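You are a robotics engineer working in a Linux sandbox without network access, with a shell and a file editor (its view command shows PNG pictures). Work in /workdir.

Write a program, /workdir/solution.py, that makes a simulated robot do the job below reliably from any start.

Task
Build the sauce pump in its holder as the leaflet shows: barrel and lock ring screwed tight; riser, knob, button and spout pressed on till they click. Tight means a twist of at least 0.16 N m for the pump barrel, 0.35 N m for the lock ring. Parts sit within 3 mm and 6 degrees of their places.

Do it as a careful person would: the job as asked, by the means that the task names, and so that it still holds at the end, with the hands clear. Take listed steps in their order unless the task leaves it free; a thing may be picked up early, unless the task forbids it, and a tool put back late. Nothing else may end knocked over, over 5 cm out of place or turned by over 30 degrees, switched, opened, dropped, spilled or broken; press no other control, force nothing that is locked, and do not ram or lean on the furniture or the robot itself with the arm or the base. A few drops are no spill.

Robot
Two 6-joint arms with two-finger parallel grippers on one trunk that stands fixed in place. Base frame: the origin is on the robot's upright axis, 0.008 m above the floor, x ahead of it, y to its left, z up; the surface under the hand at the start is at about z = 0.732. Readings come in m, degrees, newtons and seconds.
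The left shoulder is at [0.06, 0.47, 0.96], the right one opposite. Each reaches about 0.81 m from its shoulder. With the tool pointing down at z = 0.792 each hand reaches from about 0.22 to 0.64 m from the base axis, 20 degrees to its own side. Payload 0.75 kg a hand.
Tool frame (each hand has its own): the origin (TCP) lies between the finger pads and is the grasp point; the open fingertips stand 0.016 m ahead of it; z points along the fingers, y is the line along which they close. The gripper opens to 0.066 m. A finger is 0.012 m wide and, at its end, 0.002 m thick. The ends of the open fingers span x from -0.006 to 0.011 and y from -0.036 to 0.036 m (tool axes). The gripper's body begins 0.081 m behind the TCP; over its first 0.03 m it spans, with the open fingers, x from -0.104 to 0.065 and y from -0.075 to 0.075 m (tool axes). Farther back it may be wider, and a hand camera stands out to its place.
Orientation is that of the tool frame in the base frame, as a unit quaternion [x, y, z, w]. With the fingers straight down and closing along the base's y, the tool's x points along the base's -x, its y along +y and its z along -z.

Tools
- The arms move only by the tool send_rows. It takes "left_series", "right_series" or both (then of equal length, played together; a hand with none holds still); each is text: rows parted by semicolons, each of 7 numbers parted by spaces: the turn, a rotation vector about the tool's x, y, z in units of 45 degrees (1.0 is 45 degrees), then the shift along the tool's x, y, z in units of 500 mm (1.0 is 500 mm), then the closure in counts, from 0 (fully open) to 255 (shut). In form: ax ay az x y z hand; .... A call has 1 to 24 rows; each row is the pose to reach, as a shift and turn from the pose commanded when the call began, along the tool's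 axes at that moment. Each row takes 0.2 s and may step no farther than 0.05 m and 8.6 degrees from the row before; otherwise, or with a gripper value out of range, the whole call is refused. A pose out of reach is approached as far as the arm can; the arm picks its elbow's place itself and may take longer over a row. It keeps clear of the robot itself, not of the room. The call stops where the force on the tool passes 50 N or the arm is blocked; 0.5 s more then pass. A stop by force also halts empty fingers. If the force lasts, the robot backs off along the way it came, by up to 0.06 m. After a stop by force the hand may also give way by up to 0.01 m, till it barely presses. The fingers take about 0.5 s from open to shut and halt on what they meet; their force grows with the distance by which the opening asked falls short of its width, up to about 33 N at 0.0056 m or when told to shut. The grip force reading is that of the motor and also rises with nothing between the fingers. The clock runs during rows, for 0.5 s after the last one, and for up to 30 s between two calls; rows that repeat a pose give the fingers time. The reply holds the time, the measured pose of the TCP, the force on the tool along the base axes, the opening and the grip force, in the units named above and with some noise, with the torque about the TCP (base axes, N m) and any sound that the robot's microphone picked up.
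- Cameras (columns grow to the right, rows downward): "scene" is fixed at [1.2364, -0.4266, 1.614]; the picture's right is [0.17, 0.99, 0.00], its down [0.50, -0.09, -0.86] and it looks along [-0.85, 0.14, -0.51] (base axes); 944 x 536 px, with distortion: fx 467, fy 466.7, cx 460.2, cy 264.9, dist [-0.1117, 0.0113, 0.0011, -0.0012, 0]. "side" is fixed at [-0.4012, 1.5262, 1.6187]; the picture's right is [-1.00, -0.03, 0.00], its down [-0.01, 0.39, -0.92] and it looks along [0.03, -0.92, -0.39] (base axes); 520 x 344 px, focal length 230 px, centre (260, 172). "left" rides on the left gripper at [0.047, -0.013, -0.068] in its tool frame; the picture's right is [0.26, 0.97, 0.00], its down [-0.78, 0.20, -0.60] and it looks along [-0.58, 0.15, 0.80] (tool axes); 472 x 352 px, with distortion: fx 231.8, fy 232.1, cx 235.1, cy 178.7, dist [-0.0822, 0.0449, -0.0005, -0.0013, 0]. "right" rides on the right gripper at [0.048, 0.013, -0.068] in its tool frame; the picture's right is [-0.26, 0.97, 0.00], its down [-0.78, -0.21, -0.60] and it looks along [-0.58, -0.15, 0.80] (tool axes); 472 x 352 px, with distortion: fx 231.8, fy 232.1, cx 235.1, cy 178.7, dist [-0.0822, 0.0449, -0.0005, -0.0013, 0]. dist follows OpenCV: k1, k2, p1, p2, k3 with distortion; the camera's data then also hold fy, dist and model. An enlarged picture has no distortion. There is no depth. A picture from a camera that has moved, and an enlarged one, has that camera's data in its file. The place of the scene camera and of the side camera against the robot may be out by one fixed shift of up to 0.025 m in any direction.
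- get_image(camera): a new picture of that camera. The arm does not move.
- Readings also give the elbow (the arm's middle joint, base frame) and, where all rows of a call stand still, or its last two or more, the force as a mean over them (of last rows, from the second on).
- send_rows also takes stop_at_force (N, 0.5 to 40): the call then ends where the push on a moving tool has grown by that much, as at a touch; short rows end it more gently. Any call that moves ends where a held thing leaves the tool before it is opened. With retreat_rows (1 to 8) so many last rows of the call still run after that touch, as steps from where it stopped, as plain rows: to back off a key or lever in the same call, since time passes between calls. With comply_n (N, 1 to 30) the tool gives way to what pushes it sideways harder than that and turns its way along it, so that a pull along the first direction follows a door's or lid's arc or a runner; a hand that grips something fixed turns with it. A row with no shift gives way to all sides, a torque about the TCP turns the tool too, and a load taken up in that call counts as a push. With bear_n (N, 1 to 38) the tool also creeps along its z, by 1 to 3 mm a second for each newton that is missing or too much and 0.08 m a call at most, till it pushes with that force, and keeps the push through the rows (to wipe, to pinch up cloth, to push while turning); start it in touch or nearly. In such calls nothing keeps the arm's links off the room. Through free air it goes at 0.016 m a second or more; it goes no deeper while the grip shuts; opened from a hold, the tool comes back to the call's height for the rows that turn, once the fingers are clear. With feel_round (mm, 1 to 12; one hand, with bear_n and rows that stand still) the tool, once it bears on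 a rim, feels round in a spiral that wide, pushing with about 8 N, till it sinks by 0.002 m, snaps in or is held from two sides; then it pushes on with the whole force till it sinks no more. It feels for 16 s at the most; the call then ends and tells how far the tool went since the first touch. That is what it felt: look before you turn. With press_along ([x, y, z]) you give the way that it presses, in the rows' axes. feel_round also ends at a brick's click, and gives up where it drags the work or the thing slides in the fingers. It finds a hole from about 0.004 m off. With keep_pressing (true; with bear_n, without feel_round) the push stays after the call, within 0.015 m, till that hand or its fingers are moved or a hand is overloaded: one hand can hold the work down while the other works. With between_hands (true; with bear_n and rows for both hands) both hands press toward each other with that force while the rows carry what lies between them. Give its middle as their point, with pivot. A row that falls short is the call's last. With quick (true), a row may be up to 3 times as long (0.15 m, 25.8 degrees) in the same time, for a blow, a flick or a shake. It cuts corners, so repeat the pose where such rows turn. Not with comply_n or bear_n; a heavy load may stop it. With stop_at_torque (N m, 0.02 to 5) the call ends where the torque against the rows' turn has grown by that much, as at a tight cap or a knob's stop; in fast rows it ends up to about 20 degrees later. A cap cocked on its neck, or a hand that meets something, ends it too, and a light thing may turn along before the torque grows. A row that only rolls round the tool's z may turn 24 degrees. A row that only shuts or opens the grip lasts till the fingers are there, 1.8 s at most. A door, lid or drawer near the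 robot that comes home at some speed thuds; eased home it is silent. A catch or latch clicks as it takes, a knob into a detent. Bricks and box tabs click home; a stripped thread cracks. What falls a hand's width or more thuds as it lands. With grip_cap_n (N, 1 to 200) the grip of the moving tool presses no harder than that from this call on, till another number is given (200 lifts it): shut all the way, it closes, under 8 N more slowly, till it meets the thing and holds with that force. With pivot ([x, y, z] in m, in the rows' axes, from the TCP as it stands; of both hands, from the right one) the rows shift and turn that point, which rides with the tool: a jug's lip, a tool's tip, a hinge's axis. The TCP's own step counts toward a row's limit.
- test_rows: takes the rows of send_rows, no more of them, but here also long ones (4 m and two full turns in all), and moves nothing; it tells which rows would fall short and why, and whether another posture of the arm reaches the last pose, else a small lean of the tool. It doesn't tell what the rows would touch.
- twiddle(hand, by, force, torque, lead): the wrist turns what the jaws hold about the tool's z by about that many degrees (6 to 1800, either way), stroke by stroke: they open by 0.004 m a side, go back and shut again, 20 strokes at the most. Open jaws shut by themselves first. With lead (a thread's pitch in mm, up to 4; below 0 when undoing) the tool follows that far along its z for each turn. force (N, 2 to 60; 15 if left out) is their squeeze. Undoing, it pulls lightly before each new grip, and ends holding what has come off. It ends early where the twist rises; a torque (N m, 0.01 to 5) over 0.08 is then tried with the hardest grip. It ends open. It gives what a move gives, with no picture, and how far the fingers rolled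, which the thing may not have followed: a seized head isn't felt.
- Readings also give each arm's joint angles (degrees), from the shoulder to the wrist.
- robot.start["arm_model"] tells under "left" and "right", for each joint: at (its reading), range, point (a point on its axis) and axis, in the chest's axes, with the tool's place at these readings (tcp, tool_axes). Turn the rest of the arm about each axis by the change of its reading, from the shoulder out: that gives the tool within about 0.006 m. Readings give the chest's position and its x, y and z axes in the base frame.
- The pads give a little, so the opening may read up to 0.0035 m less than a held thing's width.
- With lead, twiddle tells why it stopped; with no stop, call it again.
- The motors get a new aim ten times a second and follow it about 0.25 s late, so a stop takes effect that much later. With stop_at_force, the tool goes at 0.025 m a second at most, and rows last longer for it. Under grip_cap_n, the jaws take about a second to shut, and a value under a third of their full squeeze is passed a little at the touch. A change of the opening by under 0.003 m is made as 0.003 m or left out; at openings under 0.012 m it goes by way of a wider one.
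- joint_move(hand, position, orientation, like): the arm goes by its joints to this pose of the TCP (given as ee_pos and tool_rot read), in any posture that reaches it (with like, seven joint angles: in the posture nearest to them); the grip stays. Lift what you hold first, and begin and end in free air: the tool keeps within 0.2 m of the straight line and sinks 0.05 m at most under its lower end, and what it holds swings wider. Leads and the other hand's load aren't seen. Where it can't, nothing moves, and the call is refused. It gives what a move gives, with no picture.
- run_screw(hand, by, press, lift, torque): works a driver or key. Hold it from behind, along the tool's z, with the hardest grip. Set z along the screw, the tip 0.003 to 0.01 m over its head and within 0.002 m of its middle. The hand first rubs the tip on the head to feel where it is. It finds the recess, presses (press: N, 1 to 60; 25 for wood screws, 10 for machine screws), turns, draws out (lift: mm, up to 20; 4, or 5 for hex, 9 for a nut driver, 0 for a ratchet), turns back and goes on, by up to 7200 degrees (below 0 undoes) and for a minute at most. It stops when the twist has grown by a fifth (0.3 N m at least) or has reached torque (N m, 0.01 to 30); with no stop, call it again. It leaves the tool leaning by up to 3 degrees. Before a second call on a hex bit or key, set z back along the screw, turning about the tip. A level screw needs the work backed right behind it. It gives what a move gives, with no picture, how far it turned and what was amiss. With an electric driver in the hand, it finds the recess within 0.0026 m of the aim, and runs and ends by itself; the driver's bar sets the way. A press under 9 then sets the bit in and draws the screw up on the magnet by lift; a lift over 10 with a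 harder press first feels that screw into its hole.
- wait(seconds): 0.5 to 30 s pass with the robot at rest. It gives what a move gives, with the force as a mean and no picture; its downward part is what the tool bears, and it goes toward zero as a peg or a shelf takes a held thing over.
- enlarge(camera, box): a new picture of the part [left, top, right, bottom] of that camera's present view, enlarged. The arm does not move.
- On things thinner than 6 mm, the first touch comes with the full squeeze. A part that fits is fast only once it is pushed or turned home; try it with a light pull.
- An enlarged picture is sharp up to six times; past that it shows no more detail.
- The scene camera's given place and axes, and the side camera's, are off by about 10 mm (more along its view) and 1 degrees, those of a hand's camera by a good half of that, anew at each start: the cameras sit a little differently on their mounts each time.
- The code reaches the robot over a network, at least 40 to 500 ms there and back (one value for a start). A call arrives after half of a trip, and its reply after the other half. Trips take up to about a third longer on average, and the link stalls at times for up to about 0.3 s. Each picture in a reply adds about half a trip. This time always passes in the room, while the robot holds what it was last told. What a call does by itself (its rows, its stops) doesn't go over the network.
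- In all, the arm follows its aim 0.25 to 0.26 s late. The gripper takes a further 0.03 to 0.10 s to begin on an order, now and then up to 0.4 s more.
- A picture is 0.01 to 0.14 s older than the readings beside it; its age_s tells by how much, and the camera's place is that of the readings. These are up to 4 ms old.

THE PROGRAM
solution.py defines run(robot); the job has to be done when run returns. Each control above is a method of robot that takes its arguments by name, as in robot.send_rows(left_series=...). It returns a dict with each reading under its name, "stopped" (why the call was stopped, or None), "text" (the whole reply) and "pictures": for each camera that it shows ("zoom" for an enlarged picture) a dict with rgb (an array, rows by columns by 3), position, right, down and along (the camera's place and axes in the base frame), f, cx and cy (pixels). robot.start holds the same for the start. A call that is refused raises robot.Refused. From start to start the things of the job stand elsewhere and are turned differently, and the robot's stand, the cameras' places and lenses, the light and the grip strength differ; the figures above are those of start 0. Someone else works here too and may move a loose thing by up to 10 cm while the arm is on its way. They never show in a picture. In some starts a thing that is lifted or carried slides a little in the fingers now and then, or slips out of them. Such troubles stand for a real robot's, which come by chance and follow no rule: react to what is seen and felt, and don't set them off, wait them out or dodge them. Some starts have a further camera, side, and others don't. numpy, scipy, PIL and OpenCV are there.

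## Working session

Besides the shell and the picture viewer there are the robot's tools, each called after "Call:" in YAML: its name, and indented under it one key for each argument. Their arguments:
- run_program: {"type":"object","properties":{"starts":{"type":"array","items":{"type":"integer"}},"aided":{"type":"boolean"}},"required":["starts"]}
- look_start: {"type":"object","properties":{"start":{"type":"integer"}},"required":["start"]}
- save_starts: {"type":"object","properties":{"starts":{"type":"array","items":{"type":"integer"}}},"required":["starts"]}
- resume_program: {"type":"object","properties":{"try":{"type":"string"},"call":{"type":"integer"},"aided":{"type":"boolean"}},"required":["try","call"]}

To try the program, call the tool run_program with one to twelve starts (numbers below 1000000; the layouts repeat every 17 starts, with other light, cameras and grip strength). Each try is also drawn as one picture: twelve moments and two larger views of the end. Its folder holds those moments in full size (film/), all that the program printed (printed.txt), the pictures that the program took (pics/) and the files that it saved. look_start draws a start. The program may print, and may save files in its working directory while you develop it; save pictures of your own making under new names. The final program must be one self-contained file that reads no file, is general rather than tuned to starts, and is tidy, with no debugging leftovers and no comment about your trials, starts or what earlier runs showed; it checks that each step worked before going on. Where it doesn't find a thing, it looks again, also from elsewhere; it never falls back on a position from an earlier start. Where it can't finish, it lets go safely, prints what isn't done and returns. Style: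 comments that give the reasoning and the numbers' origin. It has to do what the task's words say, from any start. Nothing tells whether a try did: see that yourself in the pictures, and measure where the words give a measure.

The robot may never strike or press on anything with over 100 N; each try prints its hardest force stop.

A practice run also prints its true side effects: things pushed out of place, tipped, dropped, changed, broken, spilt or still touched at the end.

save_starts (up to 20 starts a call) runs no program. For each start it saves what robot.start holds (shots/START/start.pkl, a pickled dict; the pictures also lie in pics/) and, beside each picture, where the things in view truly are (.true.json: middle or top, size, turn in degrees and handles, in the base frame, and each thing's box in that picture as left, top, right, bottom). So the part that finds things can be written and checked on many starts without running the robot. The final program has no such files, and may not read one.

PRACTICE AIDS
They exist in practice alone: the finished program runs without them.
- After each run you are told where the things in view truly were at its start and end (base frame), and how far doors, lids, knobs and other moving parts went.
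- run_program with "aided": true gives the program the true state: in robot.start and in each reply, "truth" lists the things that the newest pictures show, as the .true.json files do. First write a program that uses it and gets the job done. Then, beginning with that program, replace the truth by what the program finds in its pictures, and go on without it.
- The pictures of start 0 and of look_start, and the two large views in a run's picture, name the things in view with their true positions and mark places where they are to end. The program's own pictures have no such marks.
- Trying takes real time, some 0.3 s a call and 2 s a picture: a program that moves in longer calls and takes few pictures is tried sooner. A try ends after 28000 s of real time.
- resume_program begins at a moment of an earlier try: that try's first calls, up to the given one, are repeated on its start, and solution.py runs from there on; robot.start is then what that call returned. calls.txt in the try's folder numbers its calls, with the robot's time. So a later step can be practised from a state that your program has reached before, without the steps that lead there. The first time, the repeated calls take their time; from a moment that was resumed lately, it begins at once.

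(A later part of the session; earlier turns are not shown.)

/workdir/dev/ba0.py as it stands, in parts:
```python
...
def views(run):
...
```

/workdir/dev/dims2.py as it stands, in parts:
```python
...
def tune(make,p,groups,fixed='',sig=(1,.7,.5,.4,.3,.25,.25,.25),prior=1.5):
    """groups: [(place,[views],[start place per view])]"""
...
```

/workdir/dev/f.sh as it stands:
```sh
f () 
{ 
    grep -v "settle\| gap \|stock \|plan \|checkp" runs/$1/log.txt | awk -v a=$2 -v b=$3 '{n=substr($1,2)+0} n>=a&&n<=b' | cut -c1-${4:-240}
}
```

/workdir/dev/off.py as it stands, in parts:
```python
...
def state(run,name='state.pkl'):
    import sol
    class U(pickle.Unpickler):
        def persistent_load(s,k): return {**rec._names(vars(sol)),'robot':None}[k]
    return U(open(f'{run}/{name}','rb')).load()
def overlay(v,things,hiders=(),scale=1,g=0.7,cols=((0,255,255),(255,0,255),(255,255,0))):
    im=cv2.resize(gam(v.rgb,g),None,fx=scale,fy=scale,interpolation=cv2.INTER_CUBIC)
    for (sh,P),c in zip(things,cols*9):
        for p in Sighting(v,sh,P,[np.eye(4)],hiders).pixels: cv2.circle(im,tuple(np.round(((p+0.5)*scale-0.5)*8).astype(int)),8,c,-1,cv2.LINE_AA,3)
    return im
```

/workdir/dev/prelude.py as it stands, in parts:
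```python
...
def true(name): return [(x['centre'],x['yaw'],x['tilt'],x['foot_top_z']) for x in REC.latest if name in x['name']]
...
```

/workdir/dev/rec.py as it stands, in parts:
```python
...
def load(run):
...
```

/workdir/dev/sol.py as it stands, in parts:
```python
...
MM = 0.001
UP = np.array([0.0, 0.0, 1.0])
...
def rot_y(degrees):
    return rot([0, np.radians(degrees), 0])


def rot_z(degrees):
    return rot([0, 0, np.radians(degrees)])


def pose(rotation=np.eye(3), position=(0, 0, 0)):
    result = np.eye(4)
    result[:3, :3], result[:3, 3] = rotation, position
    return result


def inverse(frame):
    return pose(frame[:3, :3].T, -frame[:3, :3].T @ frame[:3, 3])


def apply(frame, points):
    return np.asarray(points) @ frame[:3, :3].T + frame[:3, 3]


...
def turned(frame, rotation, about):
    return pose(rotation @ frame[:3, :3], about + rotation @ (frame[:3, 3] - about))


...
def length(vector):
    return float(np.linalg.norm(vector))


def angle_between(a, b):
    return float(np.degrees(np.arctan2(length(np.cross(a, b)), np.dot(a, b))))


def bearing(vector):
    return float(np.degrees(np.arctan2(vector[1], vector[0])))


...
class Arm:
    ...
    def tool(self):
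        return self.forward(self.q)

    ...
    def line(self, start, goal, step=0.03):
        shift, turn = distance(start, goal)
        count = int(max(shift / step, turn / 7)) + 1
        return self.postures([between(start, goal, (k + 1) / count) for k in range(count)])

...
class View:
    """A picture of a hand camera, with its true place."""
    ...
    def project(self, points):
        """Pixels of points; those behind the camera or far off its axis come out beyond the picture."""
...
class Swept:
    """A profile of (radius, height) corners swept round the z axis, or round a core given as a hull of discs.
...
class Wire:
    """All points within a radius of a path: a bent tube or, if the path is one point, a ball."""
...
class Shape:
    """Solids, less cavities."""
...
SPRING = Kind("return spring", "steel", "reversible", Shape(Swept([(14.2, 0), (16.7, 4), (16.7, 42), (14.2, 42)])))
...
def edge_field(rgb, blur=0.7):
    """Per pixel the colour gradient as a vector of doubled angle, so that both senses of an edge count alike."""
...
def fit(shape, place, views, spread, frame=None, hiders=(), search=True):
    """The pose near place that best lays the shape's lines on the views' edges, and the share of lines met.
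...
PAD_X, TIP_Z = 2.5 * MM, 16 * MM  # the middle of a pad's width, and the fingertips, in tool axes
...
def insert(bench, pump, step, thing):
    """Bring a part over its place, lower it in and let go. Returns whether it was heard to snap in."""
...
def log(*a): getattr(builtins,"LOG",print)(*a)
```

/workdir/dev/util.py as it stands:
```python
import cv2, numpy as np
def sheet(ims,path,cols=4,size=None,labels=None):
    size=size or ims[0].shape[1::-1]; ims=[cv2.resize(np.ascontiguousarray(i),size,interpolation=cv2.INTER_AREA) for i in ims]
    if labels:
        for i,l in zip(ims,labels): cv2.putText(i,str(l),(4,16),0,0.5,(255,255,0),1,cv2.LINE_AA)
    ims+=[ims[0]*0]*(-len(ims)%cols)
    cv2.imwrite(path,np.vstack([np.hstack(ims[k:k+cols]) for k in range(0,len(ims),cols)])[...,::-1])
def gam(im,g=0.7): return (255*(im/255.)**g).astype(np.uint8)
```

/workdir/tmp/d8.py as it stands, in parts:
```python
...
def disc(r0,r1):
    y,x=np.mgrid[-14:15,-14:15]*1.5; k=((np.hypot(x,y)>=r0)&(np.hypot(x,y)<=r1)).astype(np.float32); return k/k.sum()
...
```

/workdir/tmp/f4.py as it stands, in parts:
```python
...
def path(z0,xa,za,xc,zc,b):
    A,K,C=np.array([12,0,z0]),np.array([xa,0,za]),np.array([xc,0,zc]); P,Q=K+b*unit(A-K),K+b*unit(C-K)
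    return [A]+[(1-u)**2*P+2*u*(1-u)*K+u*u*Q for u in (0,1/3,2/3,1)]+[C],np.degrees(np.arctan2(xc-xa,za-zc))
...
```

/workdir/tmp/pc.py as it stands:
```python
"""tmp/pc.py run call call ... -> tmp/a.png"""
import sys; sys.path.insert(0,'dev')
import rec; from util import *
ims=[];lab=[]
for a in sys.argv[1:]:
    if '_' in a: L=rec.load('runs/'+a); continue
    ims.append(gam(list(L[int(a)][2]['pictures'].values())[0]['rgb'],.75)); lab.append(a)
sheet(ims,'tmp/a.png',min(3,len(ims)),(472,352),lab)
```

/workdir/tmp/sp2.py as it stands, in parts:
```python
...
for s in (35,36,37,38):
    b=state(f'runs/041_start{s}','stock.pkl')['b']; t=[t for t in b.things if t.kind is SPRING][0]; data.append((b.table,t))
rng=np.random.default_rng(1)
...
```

```bash
cd /workdir; cat runs/043*/log.txt
```

```text
[283] still 8 0 dt 2.4 q [ 43.8   57.67  54.03 -26.5   50.34  60.7 ] lag [3.72 1.  ] z 0.784 [10.5 10.4 -8.5] [-0.11  0.12 -0.06]
[284] up2 4 0 dt 1.7 q [ 43.8   56.02  53.71 -26.    51.04  60.2 ] lag [4.07 0.68] z 0.803 [ 4.9  4.7 -7.7] [-0.13  0.16 -0.03]
[285] still 8 0 dt 2.6 q [ 43.8   55.97  53.73 -26.    51.04  60.2 ] lag [4.02 0.69] z 0.803 [ 5.4  5.5 -7.1] [-0.12  0.14 -0.05]
[286] up2 4 0 dt 1.6 q [ 43.8   53.95  53.67 -26.3   50.79  60.4 ] lag [4.   0.64] z 0.827 [ 8.8  7.6 -6.3] [-0.04  0.19 -0.06]
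[287] still 8 0 dt 2.6 q [ 43.8   53.96  53.66 -26.31  50.78  60.4 ] lag [4.01 0.63] z 0.827 [ 8.6  7.7 -5.6] [-0.1   0.2  -0.07]
[288] up2 4 0 dt 1.7 q [ 43.83  51.85  53.65 -26.09  50.46  60.3 ] lag [3.89 0.62] z 0.851 [10.2 11.4 -5.2] [-0.14  0.18 -0.06]
[289] still 8 0 dt 2.5 q [ 43.82  51.84  53.7  -26.1   50.42  60.2 ] lag [3.89 0.67] z 0.851 [ 7.9  8.4 -6.4] [-0.07  0.08 -0.08]
[290] up6 fast STOP 2 0 dt 1.6 q [ 43.79  51.68  53.68 -25.9   50.69  60.2 ] lag [9.73 0.65] z 0.852 [ 1.4  1.4 -1.4] [-0.15  0.18 -0.04]
[291] still 5 0 dt 2.0 q [ 43.79  51.68  53.71 -25.9   50.62  60.2 ] lag [-0.01  0.03] z 0.852 [ 2.4  1.3 -1.1] [-0.21  0.16 -0.02]
[292] still 5 0 dt 1.8 q [ 43.79  51.68  53.71 -25.9   50.62  60.2 ] lag [-0.01  0.03] z 0.852 [ 1.7  1.1 -1.1] [-0.17  0.14 -0.09]
[293] down6 6 0 dt 2.3 q [ 43.8   57.02  53.79 -25.7   50.32  60.3 ] lag [-0.66  0.11] z 0.792 [-0.3 -0.6 -0.8] [ 0.02  0.11 -0.02]
[294] up6 slow 12 0 dt 3.4 q [ 43.81  54.32  53.61 -25.7   50.74  59.9 ] lag [ 2.64 -0.07] z 0.822 [ 8.5  8.6 -6.4] [ 0.03  0.15 -0.02]
[295] still 5 0 dt 1.9 q [ 43.81  54.32  53.61 -25.7   50.75  59.9 ] lag [ 2.63 -0.07] z 0.822 [ 8.   7.8 -7. ] [0.05 0.12 0.  ]
[296] stretch 12 0 dt 3.2 q [ 43.81  59.3   34.33 -25.8   50.73  60.2 ] lag [-0.38  0.64] z 0.896 [-11.5 -11.6  -2.8] [0.14 0.06 0.04]
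[297] still 5 0 dt 2.0 q [ 43.81  59.29  34.33 -25.8   50.73  60.2 ] lag [-0.39  0.64] z 0.896 [-10.3 -12.   -3.1] [0.12 0.05 0.08]
[298] up2 4 0 dt 1.7 q [ 43.8   59.33  33.78 -25.41  50.62  60.1 ] lag [1.65 0.1 ] z 0.899 [ 7.5  7.9 -3.7] [-0.14  0.15 -0.08]
[299] still 8 0 dt 2.5 q [ 43.8   59.33  33.78 -25.41  50.62  60.1 ] lag [1.65 0.1 ] z 0.899 [ 6.2  7.  -3.7] [-0.11  0.15 -0.1 ]
[300] up2 4 0 dt 1.7 q [ 43.8   59.3   34.09 -25.71  50.74  60.4 ] lag [3.61 0.41] z 0.897 [17.1 17.5 -6.3] [-0.12  0.16 -0.09]
[301] still 8 0 dt 2.4 q [ 43.8   59.33  34.23 -25.6   50.57  60.4 ] lag [3.64 0.54] z 0.896 [18.5 17.7 -4.8] [-0.14  0.17 -0.1 ]
[302] up2 4 0 dt 1.8 q [ 43.81  59.31  34.2  -25.5   50.75  60.1 ] lag [5.63 0.52] z 0.896 [ 21.4  20.6 -10. ] [-0.11  0.13 -0.08]
[303] still 8 0 dt 2.6 q [ 43.81  59.31  34.2  -25.5   50.75  60.1 ] lag [5.63 0.52] z 0.896 [20.5 21.  -8.2] [-0.12  0.18 -0.08]
[304] up6 slow STOP 12 0 dt 1.8 q [ 43.79  59.33  34.12 -25.3   50.76  60.2 ] lag [11.64  0.44] z 0.896 [ 3.8  3.2 -1.3] [-0.1   0.1  -0.02]
[305] still 8 0 dt 2.5 q [ 43.81  59.33  34.11 -25.3   50.75  60.2 ] lag [ 0. -0.] z 0.896 [ 3.5  3.1 -0.9] [-0.04  0.08 -0.02]
[306] bend 20 0 dt 4.9 q [ 43.8   47.13  77.46 -26.49  50.17  60.  ] lag [-2.2  -1.66] z 0.764 [ 8.4  8.4 14.1] [ 0.06 -0.17  0.09]
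[307] still 8 0 dt 2.5 q [ 43.8   47.1   77.53 -26.5   50.16  60.  ] lag [-2.23 -1.59] z 0.764 [ 7.6  7.5 14.6] [ 0.08 -0.2   0.08]
[308] up9 fast 3 0 dt 1.4 q [ 43.81  42.39  79.14 -25.59  50.63  60.5 ] lag [2.06 0.02] z 0.799 [ 5.1  4.4 -7.7] [0.16 0.04 0.01]
[309] still 5 0 dt 1.9 q [ 43.8   42.37  79.17 -25.59  50.66  60.5 ] lag [2.04 0.05] z 0.799 [ 5.6  4.8 -7.3] [0.13 0.03 0.07]
```

```bash
cd /workdir; cat tmp/p1.py; python3 - <<'EOF'
import json,glob,numpy as np
for s in range(17):
    d={}
    for f in glob.glob(f'/workdir/shots/{s}/pics/*.true.json')+glob.glob(f'/workdir/shots/{s+17}/pics/*.true.json'):
        j=json.load(open(f)); j=j if isinstance(j,list) else j.get('things',j)
        for x in j: d[x['name']]=x
    o=[]
    for n in('pump barrel','pump lid','riser pipe','valve block'):
        if n in d:
            c=np.array(d[n].get('centre') or d[n].get('middle')); o.append(f"{n} {c[:2]} r={np.hypot(c[0]-.06,.47-abs(c[1])):.3f}")
    print(s,*o)
EOF
```

```text
import sys; sys.path.insert(0,'/workdir/dev')
from off import *
import builtins; builtins.LOG=lambda *a:None
def world(s):
    run=glob.glob(f'/workdir/runs/01[13]_start{s}')[0]; arms,views,t,truth=survey(run); G=pickle.load(open(run+'/guess.pkl','rb'))
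    b=Bench.__new__(Bench); b.arms,b.table,b.things,b.held,b.working=arms,t,[],None,None
    for k in (HOLDER,BOARD,LEAFLET,DISH): 
        g,r=G[k.name]; b.things+=[Thing(k,g[i][1]) for i in r[:k.count]]
    for k in PARTS:
        for x in [x for x in truth if k.name in x['name']][:k.count]:
            tilt=x.get('tilt',0); g,r=G[k.name]
            if k in(BLOCK,LID) : P=g[r[0]][1]
            elif k is SPOUT: P=g[r[0]][1] if r else k.usual_rests()[0]
            elif k in(BARREL,RISER): P=pose(rot_z(x['yaw'])@rot_y(tilt)) if not r else g[r[0]][1]
            else: P=np.eye(4)
            th=Thing(k,P); m=np.array(x['centre']); m[2]=max(m[2],t+(th.middle-th.skin)[:,2].max()) if m[2]-t-(th.middle-th.skin)[:,2].max()>.0035 else t+(th.middle-th.skin)[:,2].max(); th.place=shifted(th.place,m-th.middle); b.things.append(th)
    return b
def diag(b,th,goal):
    T,W,C=grips(th.kind); o=[]
    for H in (picks(b,th),holds_at(b,th.kind,goal,T,W,b.arms)):
        pts=b.obstacles(th)
        if not H: o.append('unreach'); continue
        er=lambda p,h:elbow_room(p,h.tool,h.width,h.stop.opening)
        r=[er(pts,h) for h in H]; h=H[int(np.argmax(r))]
        who=min([t for t in b.things if t is not th],key=lambda t:er(t.skin,h)).kind.name.split()[-1]
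        o.append(f'{len(H)}h {min(max(r),.02)*1e3:.1f} {who}')
    return '{'+';'.join(o)+f' @{th.middle[0]:.2f},{th.middle[1]:.2f}'+'}'
def play(b,th,goal,aside=False):
    k=th.kind; o=''
    for _ in range(8):
        c,f=cheapest_chain(b,th,goal,[],aside)
        if c>4.5: c,f=cheapest_chain(b,th,goal,free_stops(b,th),aside)
        if f is None: o+='FAIL'+diag(b,th,goal); c0=99; break
        if not o: o=f'{c:.0f}:'+(diag(b,th,goal) if c>14 else ''); c0=c
        lean=angle_between(f.tool[:3,2],-UP); sk=abs(np.degrees(np.arcsin(f.tool[2,1]))); sk=f's{sk:.0f}' if sk>8 else ''
        if not b.held: b.held,b.grip,b.width,b.working=th,inverse(f.tool)@th.place,f.width,f.arm; o+=f'{f.arm.name[0].upper()}{lean:.0f}{sk}'
        else:
            b.held=None; o+=f'>{lean:.0f}{sk}'; stop=f.stop
            if stop.cost: th.place=k.like(stop.rest.place); o+=('u' if stop.rest.place[2,2]>.9 else 'l')+("'" if stop.rest is not stop else '')
            if stop is goal or aside: break
    b.held=None; return c0,o
nm=lambda k:k.name.split()[0 if k is LOCK_RING else -1][:4]
if __name__=='__main__':
  for s in map(int,sys.argv[1:]):
    b=world(s); pump=Pump(b); H=pump.place; out=f'{s}:'; t0=time.time()
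    for n,st in enumerate(STEPS):
            for s2 in STEPS[n+1:] if st.kind in (BLOCK,BARREL,RISER,LID) else ():
                for th in b.things:
                    if th.kind is s2.kind and th not in pump.parts and in_the_way(b,apply(pump.place@st.seat,st.kind.shape.skin),th): out+=f' ASIDE<{nm(st.kind)} {nm(th.kind)} '+play(b,th,s2.goal(pump),True)[1]
            k=st.kind; th=next(t for t in b.things if t.kind is k and t not in pump.parts); c0,o=play(b,th,st.goal(pump))
            th.place=pump.place@st.seat; pump.parts.append(th)
            if c0>4.9: out+=f' {nm(k)} {o}'
    print(out,f'{time.time()-t0:.0f}s',flush=True)
0 pump barrel [0.31 0.05] r=0.489 pump lid [ 0.369 -0.186] r=0.420 riser pipe [ 0.59 -0.04] r=0.682 valve block [0.311 0.306] r=0.300
1 pump barrel [0.523 0.17 ] r=0.552 pump lid [ 0.401 -0.259] r=0.401 riser pipe [ 0.67  -0.304] r=0.632 valve block [0.366 0.321] r=0.340
2 pump barrel [0.333 0.092] r=0.466 pump lid [ 0.384 -0.109] r=0.485 riser pipe [ 0.357 -0.293] r=0.346 valve block [0.342 0.457] r=0.282
3 pump barrel [0.399 0.299] r=0.380 pump lid [0.337 0.089] r=0.471 riser pipe [0.508 0.299] r=0.480 valve block [0.417 0.457] r=0.357
4 pump barrel [ 0.597 -0.077] r=0.665 pump lid [ 0.418 -0.209] r=0.443 riser pipe [ 0.443 -0.05 ] r=0.568 valve block [ 0.329 -0.041] r=0.506
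5 pump barrel [0.307 0.324] r=0.287 pump lid [ 0.371 -0.107] r=0.478 riser pipe [ 0.602 -0.046] r=0.688 valve block [0.586 0.272] r=0.562
6 pump barrel [0.295 0.345] r=0.266 pump lid [ 0.443 -0.222] r=0.456 riser pipe [ 0.348 -0.076] r=0.488 valve block [0.326 0.12 ] r=0.440
7 pump barrel [0.448 0.343] r=0.408 pump lid [ 0.383 -0.145] r=0.458 riser pipe [ 0.33  -0.397] r=0.280 valve block [0.348 0.148] r=0.432
8 pump barrel [0.411 0.091] r=0.517 pump lid [ 0.368 -0.253] r=0.377 riser pipe [ 0.713 -0.286] r=0.678 valve block [0.308 0.053] r=0.485
9 pump barrel [0.475 0.287] r=0.454 pump lid [ 0.353 -0.29 ] r=0.344 riser pipe [ 0.463 -0.079] r=0.562 valve block [ 0.328 -0.08 ] r=0.473
10 pump barrel [0.374 0.227] r=0.397 pump lid [ 0.381 -0.355] r=0.341 riser pipe [ 0.431 -0.082] r=0.537 valve block [ 0.307 -0.087] r=0.456
11 pump barrel [0.451 0.001] r=0.611 pump lid [ 0.394 -0.317] r=0.367 riser pipe [ 0.359 -0.544] r=0.308 valve block [ 0.352 -0.082] r=0.486
12 pump barrel [0.454 0.103] r=0.538 pump lid [ 0.404 -0.206] r=0.434 riser pipe [ 0.647 -0.068] r=0.711 valve block [0.353 0.161] r=0.426
13 pump barrel [0.65  0.274] r=0.622 pump lid [ 0.398 -0.226] r=0.417 riser pipe [ 0.389 -0.047] r=0.536 valve block [0.452 0.2  ] r=0.476
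14 pump barrel [0.352 0.125] r=0.452 pump lid [ 0.384 -0.12 ] r=0.477 riser pipe [ 0.596 -0.056] r=0.677 valve block [0.399 0.376] r=0.352
15 pump barrel [ 0.333 -0.045] r=0.505 pump lid [ 0.399 -0.253] r=0.403 riser pipe [ 0.359 -0.453] r=0.299 valve block [0.444 0.127] r=0.515
16 pump barrel [0.326 0.061] r=0.488 pump lid [ 0.349 -0.178] r=0.411 riser pipe [ 0.591 -0.397] r=0.536 valve block [0.369 0.217] r=0.399
```

```bash
cd /workdir && cat > tmp/lift2.py <<'EOF'
import sys,numpy as np,pickle
for run in sys.argv[1:]:
    f=open(f'runs/{run}/log.pkl','rb'); L=[]
    while True:
        try: n,k,r=pickle.load(f); r.pop('pictures',0); L.append((n,k,r))
        except: break
    o=[]
    for i in range(2,len(L)-1):
        n,k,r=L[i]
        if n!='send_rows' or L[i+1][0]!=n: continue
        h='left' if 'left_series' in k else 'right'
        if ';' not in k[h+'_series'] and k[h+'_series'].endswith('255'):
            dz=(L[i+1][2][h+'_ee_pos'][2]-r[h+'_ee_pos'][2])*1e3
            if dz>3: o.append(f"{r[h+'_finger_gap']*1e3:.1f}:{dz:.0f}")
    print(run,*o)
EOF
python3 tmp/lift2.py 042_start3{5,6,7,8}; . dev/f.sh; grep "STEP\|TROUB" runs/042_start37/log.txt | cut -c1-60 | tr '\n' ' '; echo; f 042_start37 300 400 420
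```

```text
042_start35 8.1:19 55.1:30 14.3:24 14.3:29 42.1:25 23.1:23 32.0:28 7.8:23 20.8:29 1.8:26 1.8:28 55.1:26 22.4:30 22.9:31 40.6:29 24.2:30 25.5:28 26.0:22
042_start36 55.1:27 14.5:28 14.5:28 42.6:19 42.2:4
042_start37 23.0:26 55.1:28 14.2:27 14.2:29 42.5:25 17.1:28 32.0:31 7.7:30 20.9:30 25.4:24 2.5:27 54.7:29 22.3:26 22.7:27 40.7:26 40.1:28 24.5:32 25.9:29
042_start38 16.8:17 55.1:22 55.1:26 14.5:28 14.5:31 53.6:19
[113] STEP 0 valve block [159] STEP 1 valve ball [182] STEP 2 valve ball [204] STEP 3 pump barrel [298] STEP 4 riser pipe [328] STEP 5 return spring [373] TROUBLE it does not go in [([0.461, 0.22, 0.91], 141.0 [409] TROUBLE it does not go in [([0.466, 0.221, 0.909], 36. [447] TROUBLE it does not go in [([0.46, 0.217, 0.908], -174 [483] TROUBLE it does not go in [([0.46, 0.217, 0.908], 170. [521] TROUBLE it does not go in [([0.461, 0.219, 0.906], 125 [556] STEP 6 piston [589] STEP 7 rod guide [654] STEP 8 pump lid [716] STEP 9 lock ring [718] TROUBLE it is no longer there [([0.336, 0.305, 0.751], [850] STEP 10 portion ring [882] STEP 11 portion ring [908] STEP 12 pump knob [957] STEP 13 colour button [982] STEP 14 spout [984] TROUBLE it is no longer there [([0.376, 0.374, 0.757], 
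[302]  hover 0.57 [ 1.21 -0.82  0.87] [0.16 0.05 0.  ]
[306]  in hand 0.58 [ 0.37  1.01 -0.58] [-0.23 -0.38 -0.  ] 0.0171
[306] hold left lean 0 [0.48 0.14 0.87] goal [38. 40. 65. -0. 75. 14.]
[309]  in hand 0.54 [ 0.   -0.01  0.09] [ 0.01 -0.1  -0.  ] 0.0169
[309]  peek 1.0 0.04
[311]  mouth 0.62 [ 0.67  1.48 -0.53]
[318]  path (-0.4 1.3 9.6 F-1) (0.0 -0.6 5.4 F1) (0.6 0.3 2.1 F2) (2.0 -1.0 1.9 F10) (1.7 -0.7 2.0 F7)
[324]  path (1.5 -0.6 1.9 F11) (1.2 -0.5 1.8 F18) (1.1 -0.5 1.8 F18) (1.1 -0.5 1.9 F20) (0.6 0.3 1.7 F24) (0.5 -0.3 1.0 F37)heard: snap
[324]  release [([0.471, 0.152, 0.821], -70.0, 0, [0.767, 0.876])]
[328]  after 0.6 [-0.1  -0.17  0.78] [-0.02  0.3  -0.  ] [([0.472, 0.152, 0.821], -70.0, 0, [0.767, 0.876])]
[328] STEP 5 return spring
[328] hold left lean 3 [0.54 0.41 0.79] pick [  8.  40.  84.  -3.  58. 125.]
[332]  hover 0.6 [-0.43 -1.57 -0.5 ] [-0.07 -0.47 -0.  ]
[336]  in hand 0.54 [0.16 1.27 0.8 ] [0.39 0.   0.  ] 0.032
[336] hold left lean 1 [0.47 0.21 0.89] goal [32. 30. 79. -0. 71.  7.]
[339]  in hand 0.54 [-1.14 -0.29 -0.15] [-0.24 -1.38 -0.01] 0.032
[339]  peek 1.0 0.04
[341]  mouth 0.43 [ 0.05 -0.12 -0.35]
[347]  path (0.3 0.4 24.9 F2) (1.3 -0.3 23.2 F8) (2.4 -1.0 22.8 F10) (2.2 -0.8 22.7 F10)
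[372]  path (1.5 -0.9 22.7 F7) (1.4 -0.8 23.0 F12) (1.8 -0.2 22.7 F13) (1.2 -0.9 23.0 F6) (1.4 -0.4 23.5 F10) (1.5 -0.2 22.6 F12) (1.2 -0.6 23.3 F8) (1.4 -1.4 23.8 F14) (1.0 -0.9 22.7 F11) (1.2 -0.4 23.2 F11) (1.9 0.1 22.5 F8) (0.8 -1.0 22.9 F7) (1.2 0.3 23.7 F7) (1.2 -0.4 22.3 F11) (1.4 -0.5 23.0 F14) (1.7 -0.8 23.4 F14) (1.1 -1.5 22.7 F7) (1.4 0.5 23.2 F11) (0.6 -0.6 22.9 F7) (1.3 0.6 24.2 F9) (1.8 -0.6 23.6 F12) (
[372]  path 
[373] TROUBLE it does not go in [([0.461, 0.22, 0.91], 141.0, 14, [0.884, 0.937])] 
[373] hold left lean 2 [0.47 0.21 0.89] goal [ 33.  29.  81.  -2.  69. -97.]
[375]  in hand 0.46 [-0.36  0.26 -0.35] [-0.16  2.4   0.01] 0.0317
[375]  peek 1.0 0.04
[377]  mouth 0.4 [-1.84 -0.54 -0.07]
[383]  path (-0.8 -0.4 24.7 F2) (1.4 -0.8 23.6 F10) (1.6 -1.1 23.5 F14) (1.6 -1.2 23.5 F10)
```

```bash
cd /workdir && . dev/f.sh; f 042_start37 400 556 200 | grep -v "peek\|path $\|hold"; python3 - <<'EOF'
import sys; sys.path.insert(0,'dev')
import rec
L=rec.load('runs/042_start37')
for i in (332,336,339,341,375,377,411,449,485,523,525):
    print(i,[(x['name'],x['centre'],x['yaw'],x['tilt']) for x in L[i][2].get('truth',[]) if 'spring' in x['name'] or 'barrel' in x['name']])
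EOF
python3 tmp/pc.py 042_start37 336 339 341 375 377 523
```

```text
[408]  path (1.2 -1.2 23.5 F11) (1.6 -1.3 23.4 F14) (1.2 -0.6 23.5 F9) (1.9 -0.9 24.1 F11) (1.3 -1.5 23.8 F10) (1.2 -0.8 23.8 F10) (0.5 -0.7 24.5 F7) (1.4 -1.6 23.5 F12) (1.7 -1.2 24.0 F14) (1.1 -1.3 
[409] TROUBLE it does not go in [([0.466, 0.221, 0.909], 36.0, 13, [0.882, 0.935])] 
[411]  in hand 0.5 [-0.13  0.13  0.2 ] [ 0.23  1.6  -0.  ] 0.0317
[413]  mouth 0.41 [ 0.24  1.71 -0.12]
[421]  path (-0.5 -0.6 25.4 F2) (0.2 0.1 23.8 F4) (1.3 -0.7 23.4 F8) (0.8 -0.3 23.4 F6)
[446]  path (0.6 -0.9 23.4 F8) (0.8 -0.6 23.9 F6) (0.6 -0.6 23.4 F13) (1.6 -0.5 23.6 F6) (0.4 -1.5 24.0 F14) (0.9 -0.6 23.3 F8) (1.4 -1.7 23.7 F8) (0.4 -0.4 23.7 F13) (0.6 -0.9 23.4 F6) (0.6 -1.1 23.4
[447] TROUBLE it does not go in [([0.46, 0.217, 0.908], -174.0, 11, [0.882, 0.934])] 
[449]  in hand 0.49 [ 0.   -0.24  0.17] [-0.37  3.08  0.03] 0.0317
[451]  mouth 0.42 [-0.33 -0.78 -0.04]
[457]  path (0.4 0.3 25.1 F2) (1.3 -0.2 22.8 F6) (2.2 -0.7 22.8 F12) (1.9 -0.5 22.8 F8)
[482]  path (1.2 -0.4 22.9 F12) (1.2 -0.7 23.0 F7) (1.3 -0.5 23.5 F15) (1.6 -1.1 22.7 F7) (0.6 -0.9 23.6 F14) (1.4 -0.4 22.5 F5) (1.7 -1.5 23.4 F12) (1.1 -0.8 23.6 F16) (1.5 -1.3 22.7 F4) (1.6 -1.6 23
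[483] TROUBLE it does not go in [([0.46, 0.217, 0.908], 170.0, 11, [0.882, 0.934])] 
[485]  in hand 0.48 [-1.87 -0.07 -2.25] [-0.21  7.91  0.01] 0.0317
[487]  in hand 0.54 [-0.39 -0.1   0.47] [-0.05 -1.25  0.02] 0.0317
[489]  mouth 0.45 [ 0.27 -0.4   0.08]
[495]  path (0.4 -0.1 25.9 F4) (1.1 -0.4 25.8 F10) (1.1 -0.4 25.7 F7)
[520]  path (1.6 -0.8 25.1 F5) (1.1 -0.6 26.3 F6) (1.3 -0.5 25.5 F8) (1.1 -0.5 25.8 F11) (1.2 -1.0 26.4 F7) (1.1 -0.2 25.7 F8) (0.7 -0.4 26.0 F7) (0.8 -0.9 26.3 F9) (1.5 -0.0 26.0 F7) (0.9 -1.8 26.3 F
[521] TROUBLE it does not go in [([0.461, 0.219, 0.906], 125.0, 5, [0.882, 0.93])] 
[523]  in hand 0.53 [-0.57  0.04  0.63] [ 0.32  0.29 -0.07] 0.0317
[525]  mouth 0.41 [ 0.7  -2.29  0.21]
[532]  path (1.0 -0.1 25.7 F3) (1.1 -0.1 24.8 F14) (1.2 -0.2 24.8 F14) (1.2 -0.2 24.9 F10)
[545]  path (0.4 0.2 25.0 F8) (0.4 1.1 25.5 F15) (0.1 -0.2 24.9 F12) (1.3 0.7 25.8 F10) (0.0 -0.7 24.1 F6) (2.1 0.7 25.5 F12) (1.1 0.2 25.5 F14) (-0.2 -0.3 23.6 F8) (1.7 0.8 25.7 F10) (0.7 -0.5 24.7 F
[552]  path (-0.4 -0.4 18.5 F2) (-0.3 -0.7 15.8 F3) (-0.1 -0.9 13.4 F3) (-0.1 -0.7 10.6 F4) (-0.2 -0.9 7.2 F2) (-0.2 -0.4 4.0 F2) (-0.5 -0.3 0.1 F2)
[552]  release [([0.465, 0.217, 0.864], 6.0, 5, [0.84, 0.889])]
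[556]  after 0.56 [-0.06  1.28  0.06] [-1.15  0.55  0.  ] [([0.464, 0.217, 0.789], -2.0, 0, [0.767, 0.812])]
[556] STEP 6 piston
332 [('return spring', [0.533, 0.414, 0.762], -74.0, 0), ('pump barrel', [0.465, 0.218, 0.817], 49.0, 0)]
336 [('return spring', [0.533, 0.412, 0.793], -75.0, 0), ('pump barrel', [0.465, 0.218, 0.817], 49.0, 0)]
339 [('return spring', [0.464, 0.217, 0.912], 145.0, 3), ('pump barrel', [0.465, 0.218, 0.817], 49.0, 0)]
341 [('return spring', [0.484, 0.252, 0.912], 145.0, 3), ('pump barrel', [0.465, 0.218, 0.817], 49.0, 0)]
375 [('return spring', [0.468, 0.223, 0.914], 36.0, 15), ('pump barrel', [0.464, 0.218, 0.817], 50.0, 0)]
377 [('return spring', [0.428, 0.223, 0.914], 36.0, 15), ('pump barrel', [0.464, 0.218, 0.817], 50.0, 0)]
411 [('return spring', [0.46, 0.215, 0.914], -174.0, 12), ('pump barrel', [0.464, 0.219, 0.817], 50.0, 0)]
449 [('return spring', [0.46, 0.218, 0.914], 171.0, 11), ('pump barrel', [0.464, 0.218, 0.817], 52.0, 0)]
485 [('return spring', [0.463, 0.222, 0.913], 65.0, 11), ('pump barrel', [0.463, 0.218, 0.817], 52.0, 0)]
523 [('return spring', [0.467, 0.22, 0.91], 6.0, 6), ('pump barrel', [0.465, 0.217, 0.817], 50.0, 0)]
525 [('return spring', [0.447, 0.255, 0.91], 6.0, 6), ('pump barrel', [0.465, 0.217, 0.817], 50.0, 0)]
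```

View /workdir/tmp/a.png

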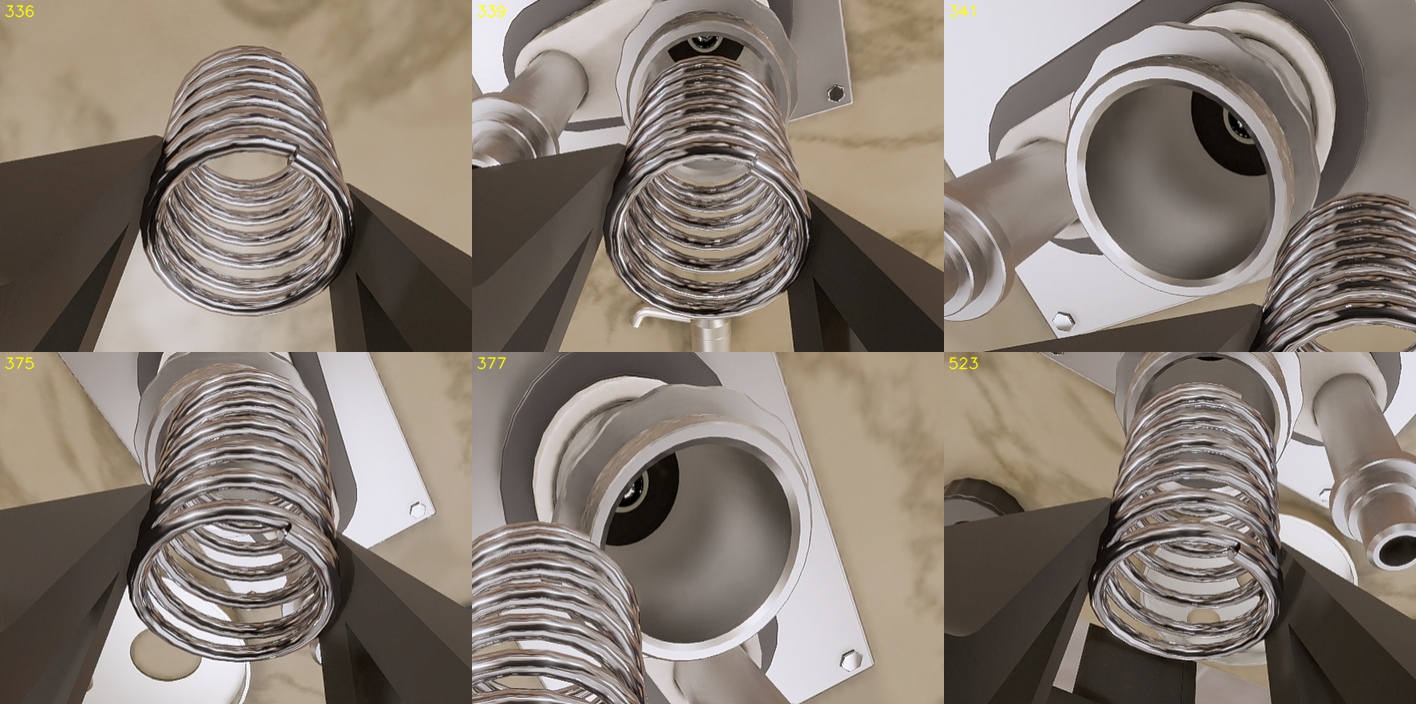

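```bash
cd /workdir && cat > tmp/sp3.py <<'EOF'
import sys; sys.path.insert(0,'dev')
from off import *
# unwrap the cylinder R=15.7 from several views
rows=[]
for s in (35,37,38):
    b=state(f'runs/041_start{s}','stock.pkl')['b']; t=[t for t in b.things if t.kind is SPRING][0]
    P=pose(position=[*t.place[:2,3],b.table]); v=t.views[-1]
    P,_=fit(SPRING.shape,P,[v],(2,2,.01,.01,.01,.01))
    a0=np.radians(bearing(v.eye-P[:3,3])); A,Z=np.meshgrid(a0+np.linspace(-np.pi/2,1.5*np.pi,700),np.linspace(50,-5,390))
    pts=apply(P,np.stack([15.7*np.cos(A),15.7*np.sin(A),Z],-1)*MM); im=gam(cv2.remap(v.rgb,v.project(pts).astype(np.float32),None,cv2.INTER_CUBIC))
    for z in range(0,46,5): y=int((50-z)/55*389); cv2.line(im,(170,y),(180,y),(0,255,0),1); cv2.putText(im,str(z),(0,y+4),0,.4,(0,255,0))
    rows.append(im)
sheet(rows[:2],'tmp/a.png',2)
EOF
python3 tmp/sp3.py
```

```text
(no output)
```

View /workdir/tmp/a.png

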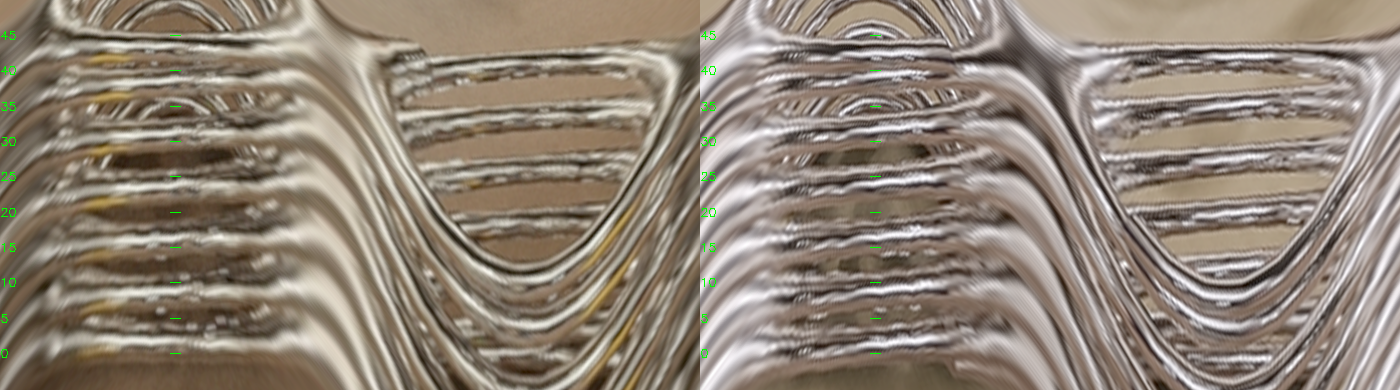

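```bash
cd /workdir && cat > tmp/sp4.py <<'EOF'
import sys; sys.path.insert(0,'dev')
from off import *
from dims2 import tune
np.set_printoptions(precision=2,suppress=True,linewidth=200)
def make(R=15.7,w=1.2,H=42.6,n=58,e=6):
    T=(n+2*e)/10; a=np.linspace(-T/2,T/2,300)
    return Shape(Wire(np.c_[R*np.cos(2*np.pi*a),R*np.sin(2*np.pi*a),22.5+H*np.clip(a/(n/10),-.5,.5)],w))
sh=make(); G=[]
for s in (35,36,37,38):
    b=state(f'runs/041_start{s}','stock.pkl')['b']; t=[t for t in b.things if t.kind is SPRING][0]
    P=pose(position=[*t.place[:2,3],b.table]); P,_=fit(SPRING.shape,P,t.views,(2,2,.01,.01,.01,.01))
    F=[fit(sh,P@pose(rot_z(a)),t.views,(1,1,1,.5,.5,.01)) for a in range(0,360,30)]
    print(np.array([f[1] for f in F])); Q=max(F,key=itemgetter(1))[0]; print((Q[:3,3]-P[:3,3])/MM)
    G.append((Q,t.views,[fit(sh,Q,[v],(.5,.5,.5,.01,.01,.01))[0] for v in t.views]))
p,P,play=tune(make,dict(R=15.7,w=1.2,H=42.6,n=58,e=6),G,'e',sig=(.5,.4,.3,.25,.25,.25,.25),prior=1)
sheet([overlay(g[1][-1],[(make(**p),fit(make(**p),Q,g[1][-1:],(.5,.5,.5,.01,.01,.01))[0])],scale=2) for g,Q in list(zip(G,P))[:3:2]],'tmp/a.png',2,(700,522))
EOF
python3 tmp/sp4.py
```

```text
[0.35 0.35 0.38 0.38 0.35 0.35 0.38 0.37 0.33 0.37 0.36 0.34]
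[-0.87  0.11  0.71]
[0.39 0.39 0.39 0.4  0.41 0.41 0.39 0.39 0.38 0.39 0.39 0.38]
[-0.13 -0.75 -0.22]
[0.39 0.38 0.38 0.4  0.39 0.42 0.38 0.38 0.37 0.38 0.38 0.37]
[-0.47 -1.39  0.6 ]
[0.4  0.4  0.41 0.4  0.43 0.42 0.41 0.41 0.4  0.4  0.43 0.43]
[ 0.6   0.76 -0.7 ]
R=15.7 w=1.1 H=42.9 n=57.8 e=6.0 | met [0.41 0.38 0.45 0.37 0.45 0.43 0.43 0.46] play [0.7 1.1 0.6 0.5 0.5 0.4 0.4 0.8]
```

View /workdir/tmp/a.png

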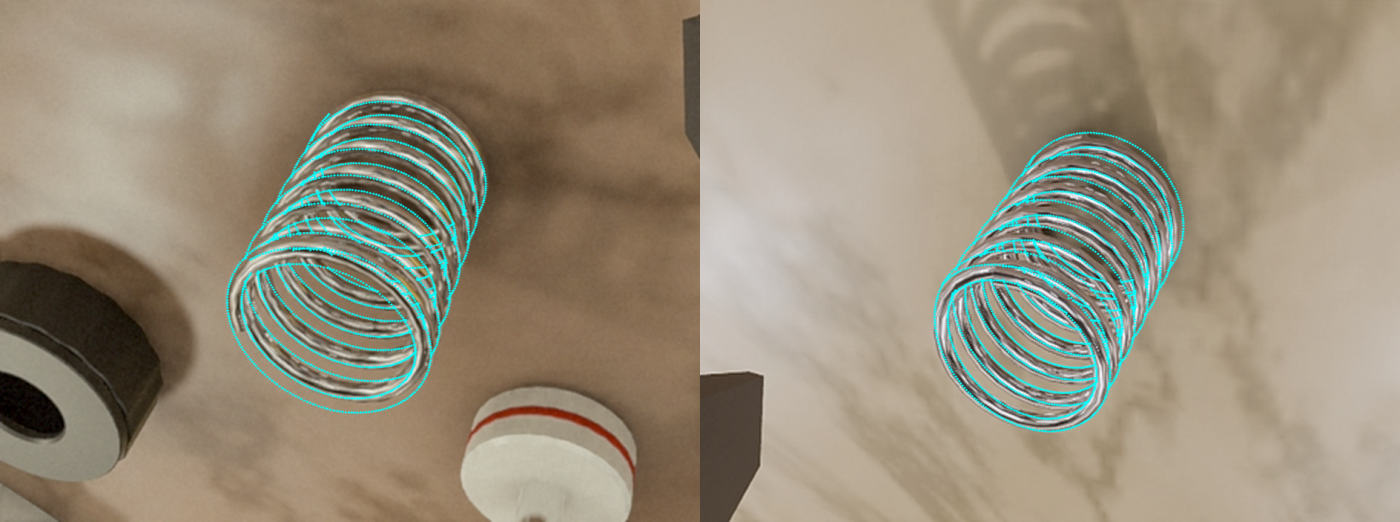

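```bash
cd /workdir && cat > tmp/sp5.py <<'EOF'
import sys; sys.path.insert(0,'dev')
from off import *
L=rec.load('runs/042_start37'); ims=[]
for i in (336,339,375,411,485,523):
    rgb=list(L[i][2]['pictures'].values())[0]['rgb']; e=edge_field(rgb); s=np.hypot(e[...,0],e[...,1]); b=cv2.GaussianBlur(s/(s+.5),(0,0),1.5)
    b=cv2.morphologyEx(cv2.morphologyEx(b,cv2.MORPH_CLOSE,np.ones((7,7))),cv2.MORPH_OPEN,cv2.getStructuringElement(cv2.MORPH_ELLIPSE,(21,21)))
    ims.append(np.dstack([(b*330).clip(0,255).astype(np.uint8)]*3))
sheet(ims,'tmp/a.png',3,(354,264))
EOF
python3 tmp/sp5.py
```

```text
(no output)
```

View /workdir/tmp/a.png

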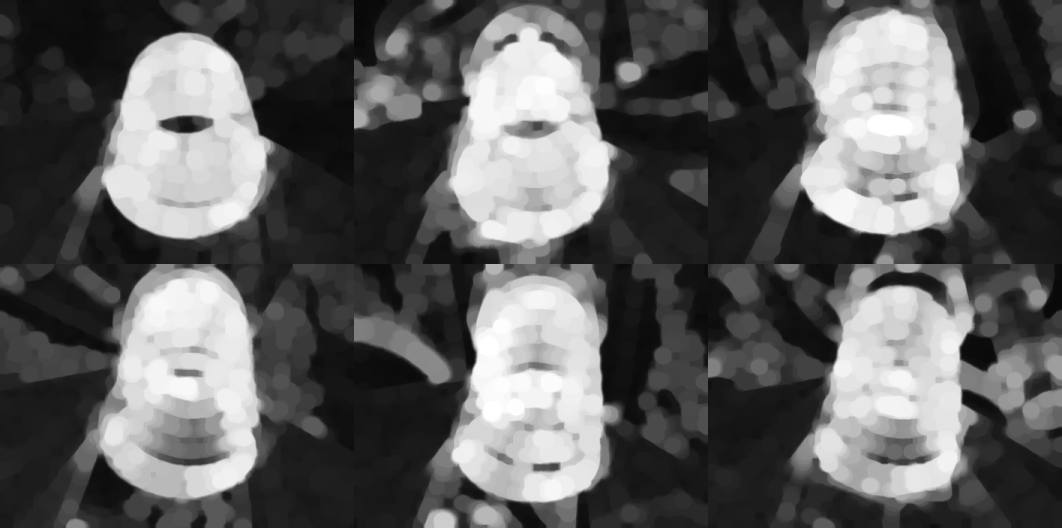

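```bash
cd /workdir && cat > tmp/sp6.py <<'EOF'
import sys,copy; sys.path.insert(0,'dev')
from off import *
np.set_printoptions(precision=1,suppress=True,linewidth=200)
def dense(v,px,mode):
    e=v.edges; s=np.hypot(e[...,0],e[...,1]); disc=lambda mm:cv2.getStructuringElement(cv2.MORPH_ELLIPSE,(int(mm*MM/px)|1,)*2)
    b=cv2.GaussianBlur(s/(s+mode[0]),(0,0),1)
    b=cv2.morphologyEx(cv2.morphologyEx(b,cv2.MORPH_CLOSE,disc(mode[1])),cv2.MORPH_OPEN,disc(mode[2]))
    w=copy.copy(v); w.edges=edge_field(np.dstack([(b*16)**2]*3),1.5); w.b=b; return w
D=[]
for run,ids in (('042_start37',(336,339,375,411,449,485,487,523)),):
    L=rec.load('runs/'+run); b=state('runs/'+run,'s4.pkl')['b']; a=b.arms[0]; a.gap=.032
    for i in ids:
        v=View(list(L[i][2]['pictures'].values())[0],a); D.append((i,v,[x for x in L[i][2]['truth'] if 'spring' in x['name']][0]))
v=D[0][1]; P=pose(position=np.array(D[0][2]['centre'])-[0,0,.0225]); P,s=fit(SPRING.shape,P,[v],(4,4,2,.01,.01,.01)); G=inverse(v.tool)@P; print(G[:3,3]/MM,s)
TUBE=Shape(Swept([(14.8,.5),(16.7,.5),(16.7,44.5),(14.8,44.5)]))
for mode in ((.5,1.2,4),(1,1,6),(1.5,1,8)):
  ims=[]; print(mode)
  for i,v,x in D:
    w=dense(v,length(v.eye-apply(v.tool@G,TUBE.middle))/v.focal[0],mode)
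    Q,s=max((fit(TUBE,v.tool@turned(G,rot_y(sw),np.array([PAD_X,0,TIP_Z/2])),[w],(2,.5,2,.5,5,.5),v.tool) for sw in (0,-10,10,-20,20)),key=itemgetter(1))
    print(i,round(s,2),'tilt',round(angle_between(Q[:3,2],UP),1),x['tilt'],(apply(Q,TUBE.middle)-x['centre'])/MM,(inverse(v.tool)@Q)[:3,3]/MM); ims.append(overlay(v,[(TUBE,Q)]))
sheet(ims,'tmp/a.png',4,(354,264))
EOF
python3 tmp/sp6.py
```

```text
[ 3.3  1.  45.4] 0.5634524862537653
(0.5, 1.2, 4)
336 0.37 tilt 0.8 0 [ 2.5 -4.7  0.5] [ 4.3  0.8 44.9]
339 0.25 tilt 4.0 3 [ 3.  -3.5 -0.3] [ 4.7  0.9 45.2]
375 0.26 tilt 13.0 15 [ 3.8 -5.1 -0.4] [ 9.8  1.7 43.1]
411 0.32 tilt 10.6 12 [ 3.2 -3.2 -0.4] [ 9.6  1.  43.6]
449 0.27 tilt 10.5 11 [ 2.6 -3.4  1.5] [10.2  0.7 41.4]
485 0.3 tilt 17.5 11 [ 3.5 -4.2  0.9] [14.5  0.8 40.3]
487 0.32 tilt 1.3 2 [ 1.5 -2.5  2.7] [11.5  0.9 39.9]
523 0.33 tilt 6.9 6 [ 3.1 -5.   2.3] [13.1  1.  40.3]
(1, 1, 6)
336 0.37 tilt 0.7 0 [ 2.7 -5.   1.1] [ 4.1  0.8 44.3]
339 0.25 tilt 4.4 3 [ 2.8 -3.5 -0. ] [ 5.1  0.8 44.9]
375 0.27 tilt 11.2 15 [ 4.3 -3.2  1.8] [10.9  0.5 41.2]
411 0.31 tilt 10.4 12 [ 3.  -3.3 -0.1] [ 9.7  1.  43.3]
449 0.27 tilt 11.0 11 [ 2.6 -3.4  1.6] [10.4  0.9 41.3]
485 0.28 tilt 17.4 11 [ 3.6 -4.1  1.2] [14.5  0.8 40. ]
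487 0.32 tilt 0.8 2 [ 1.9 -2.9  2.4] [11.8  0.8 40.1]
523 0.31 tilt 8.9 6 [ 2.9 -5.2  2.6] [13.5  1.  39.8]
(1.5, 1, 8)
336 0.36 tilt 0.9 0 [ 2.7 -5.1  1.2] [ 4.1  0.8 44.2]
339 0.22 tilt 7.6 3 [ 3.4 -3.7  2. ] [ 5.7  0.9 42.8]
375 0.24 tilt 11.3 15 [ 3.9 -4.4  0.5] [ 9.7  1.4 42.4]
411 0.28 tilt 10.1 12 [ 3.  -3.4  0.1] [ 9.7  1.  43.1]
449 0.23 tilt 11.3 11 [ 2.7 -3.5  1.4] [10.5  0.7 41.4]
485 0.25 tilt 17.4 11 [ 3.6 -4.1  1.2] [14.5  0.8 40. ]
487 0.31 tilt 4.9 2 [ 2.9 -3.6  1.6] [12.3  0.9 40.7]
523 0.26 tilt 6.7 6 [ 3.2 -5.   2.6] [13.1  0.9 39.9]
```

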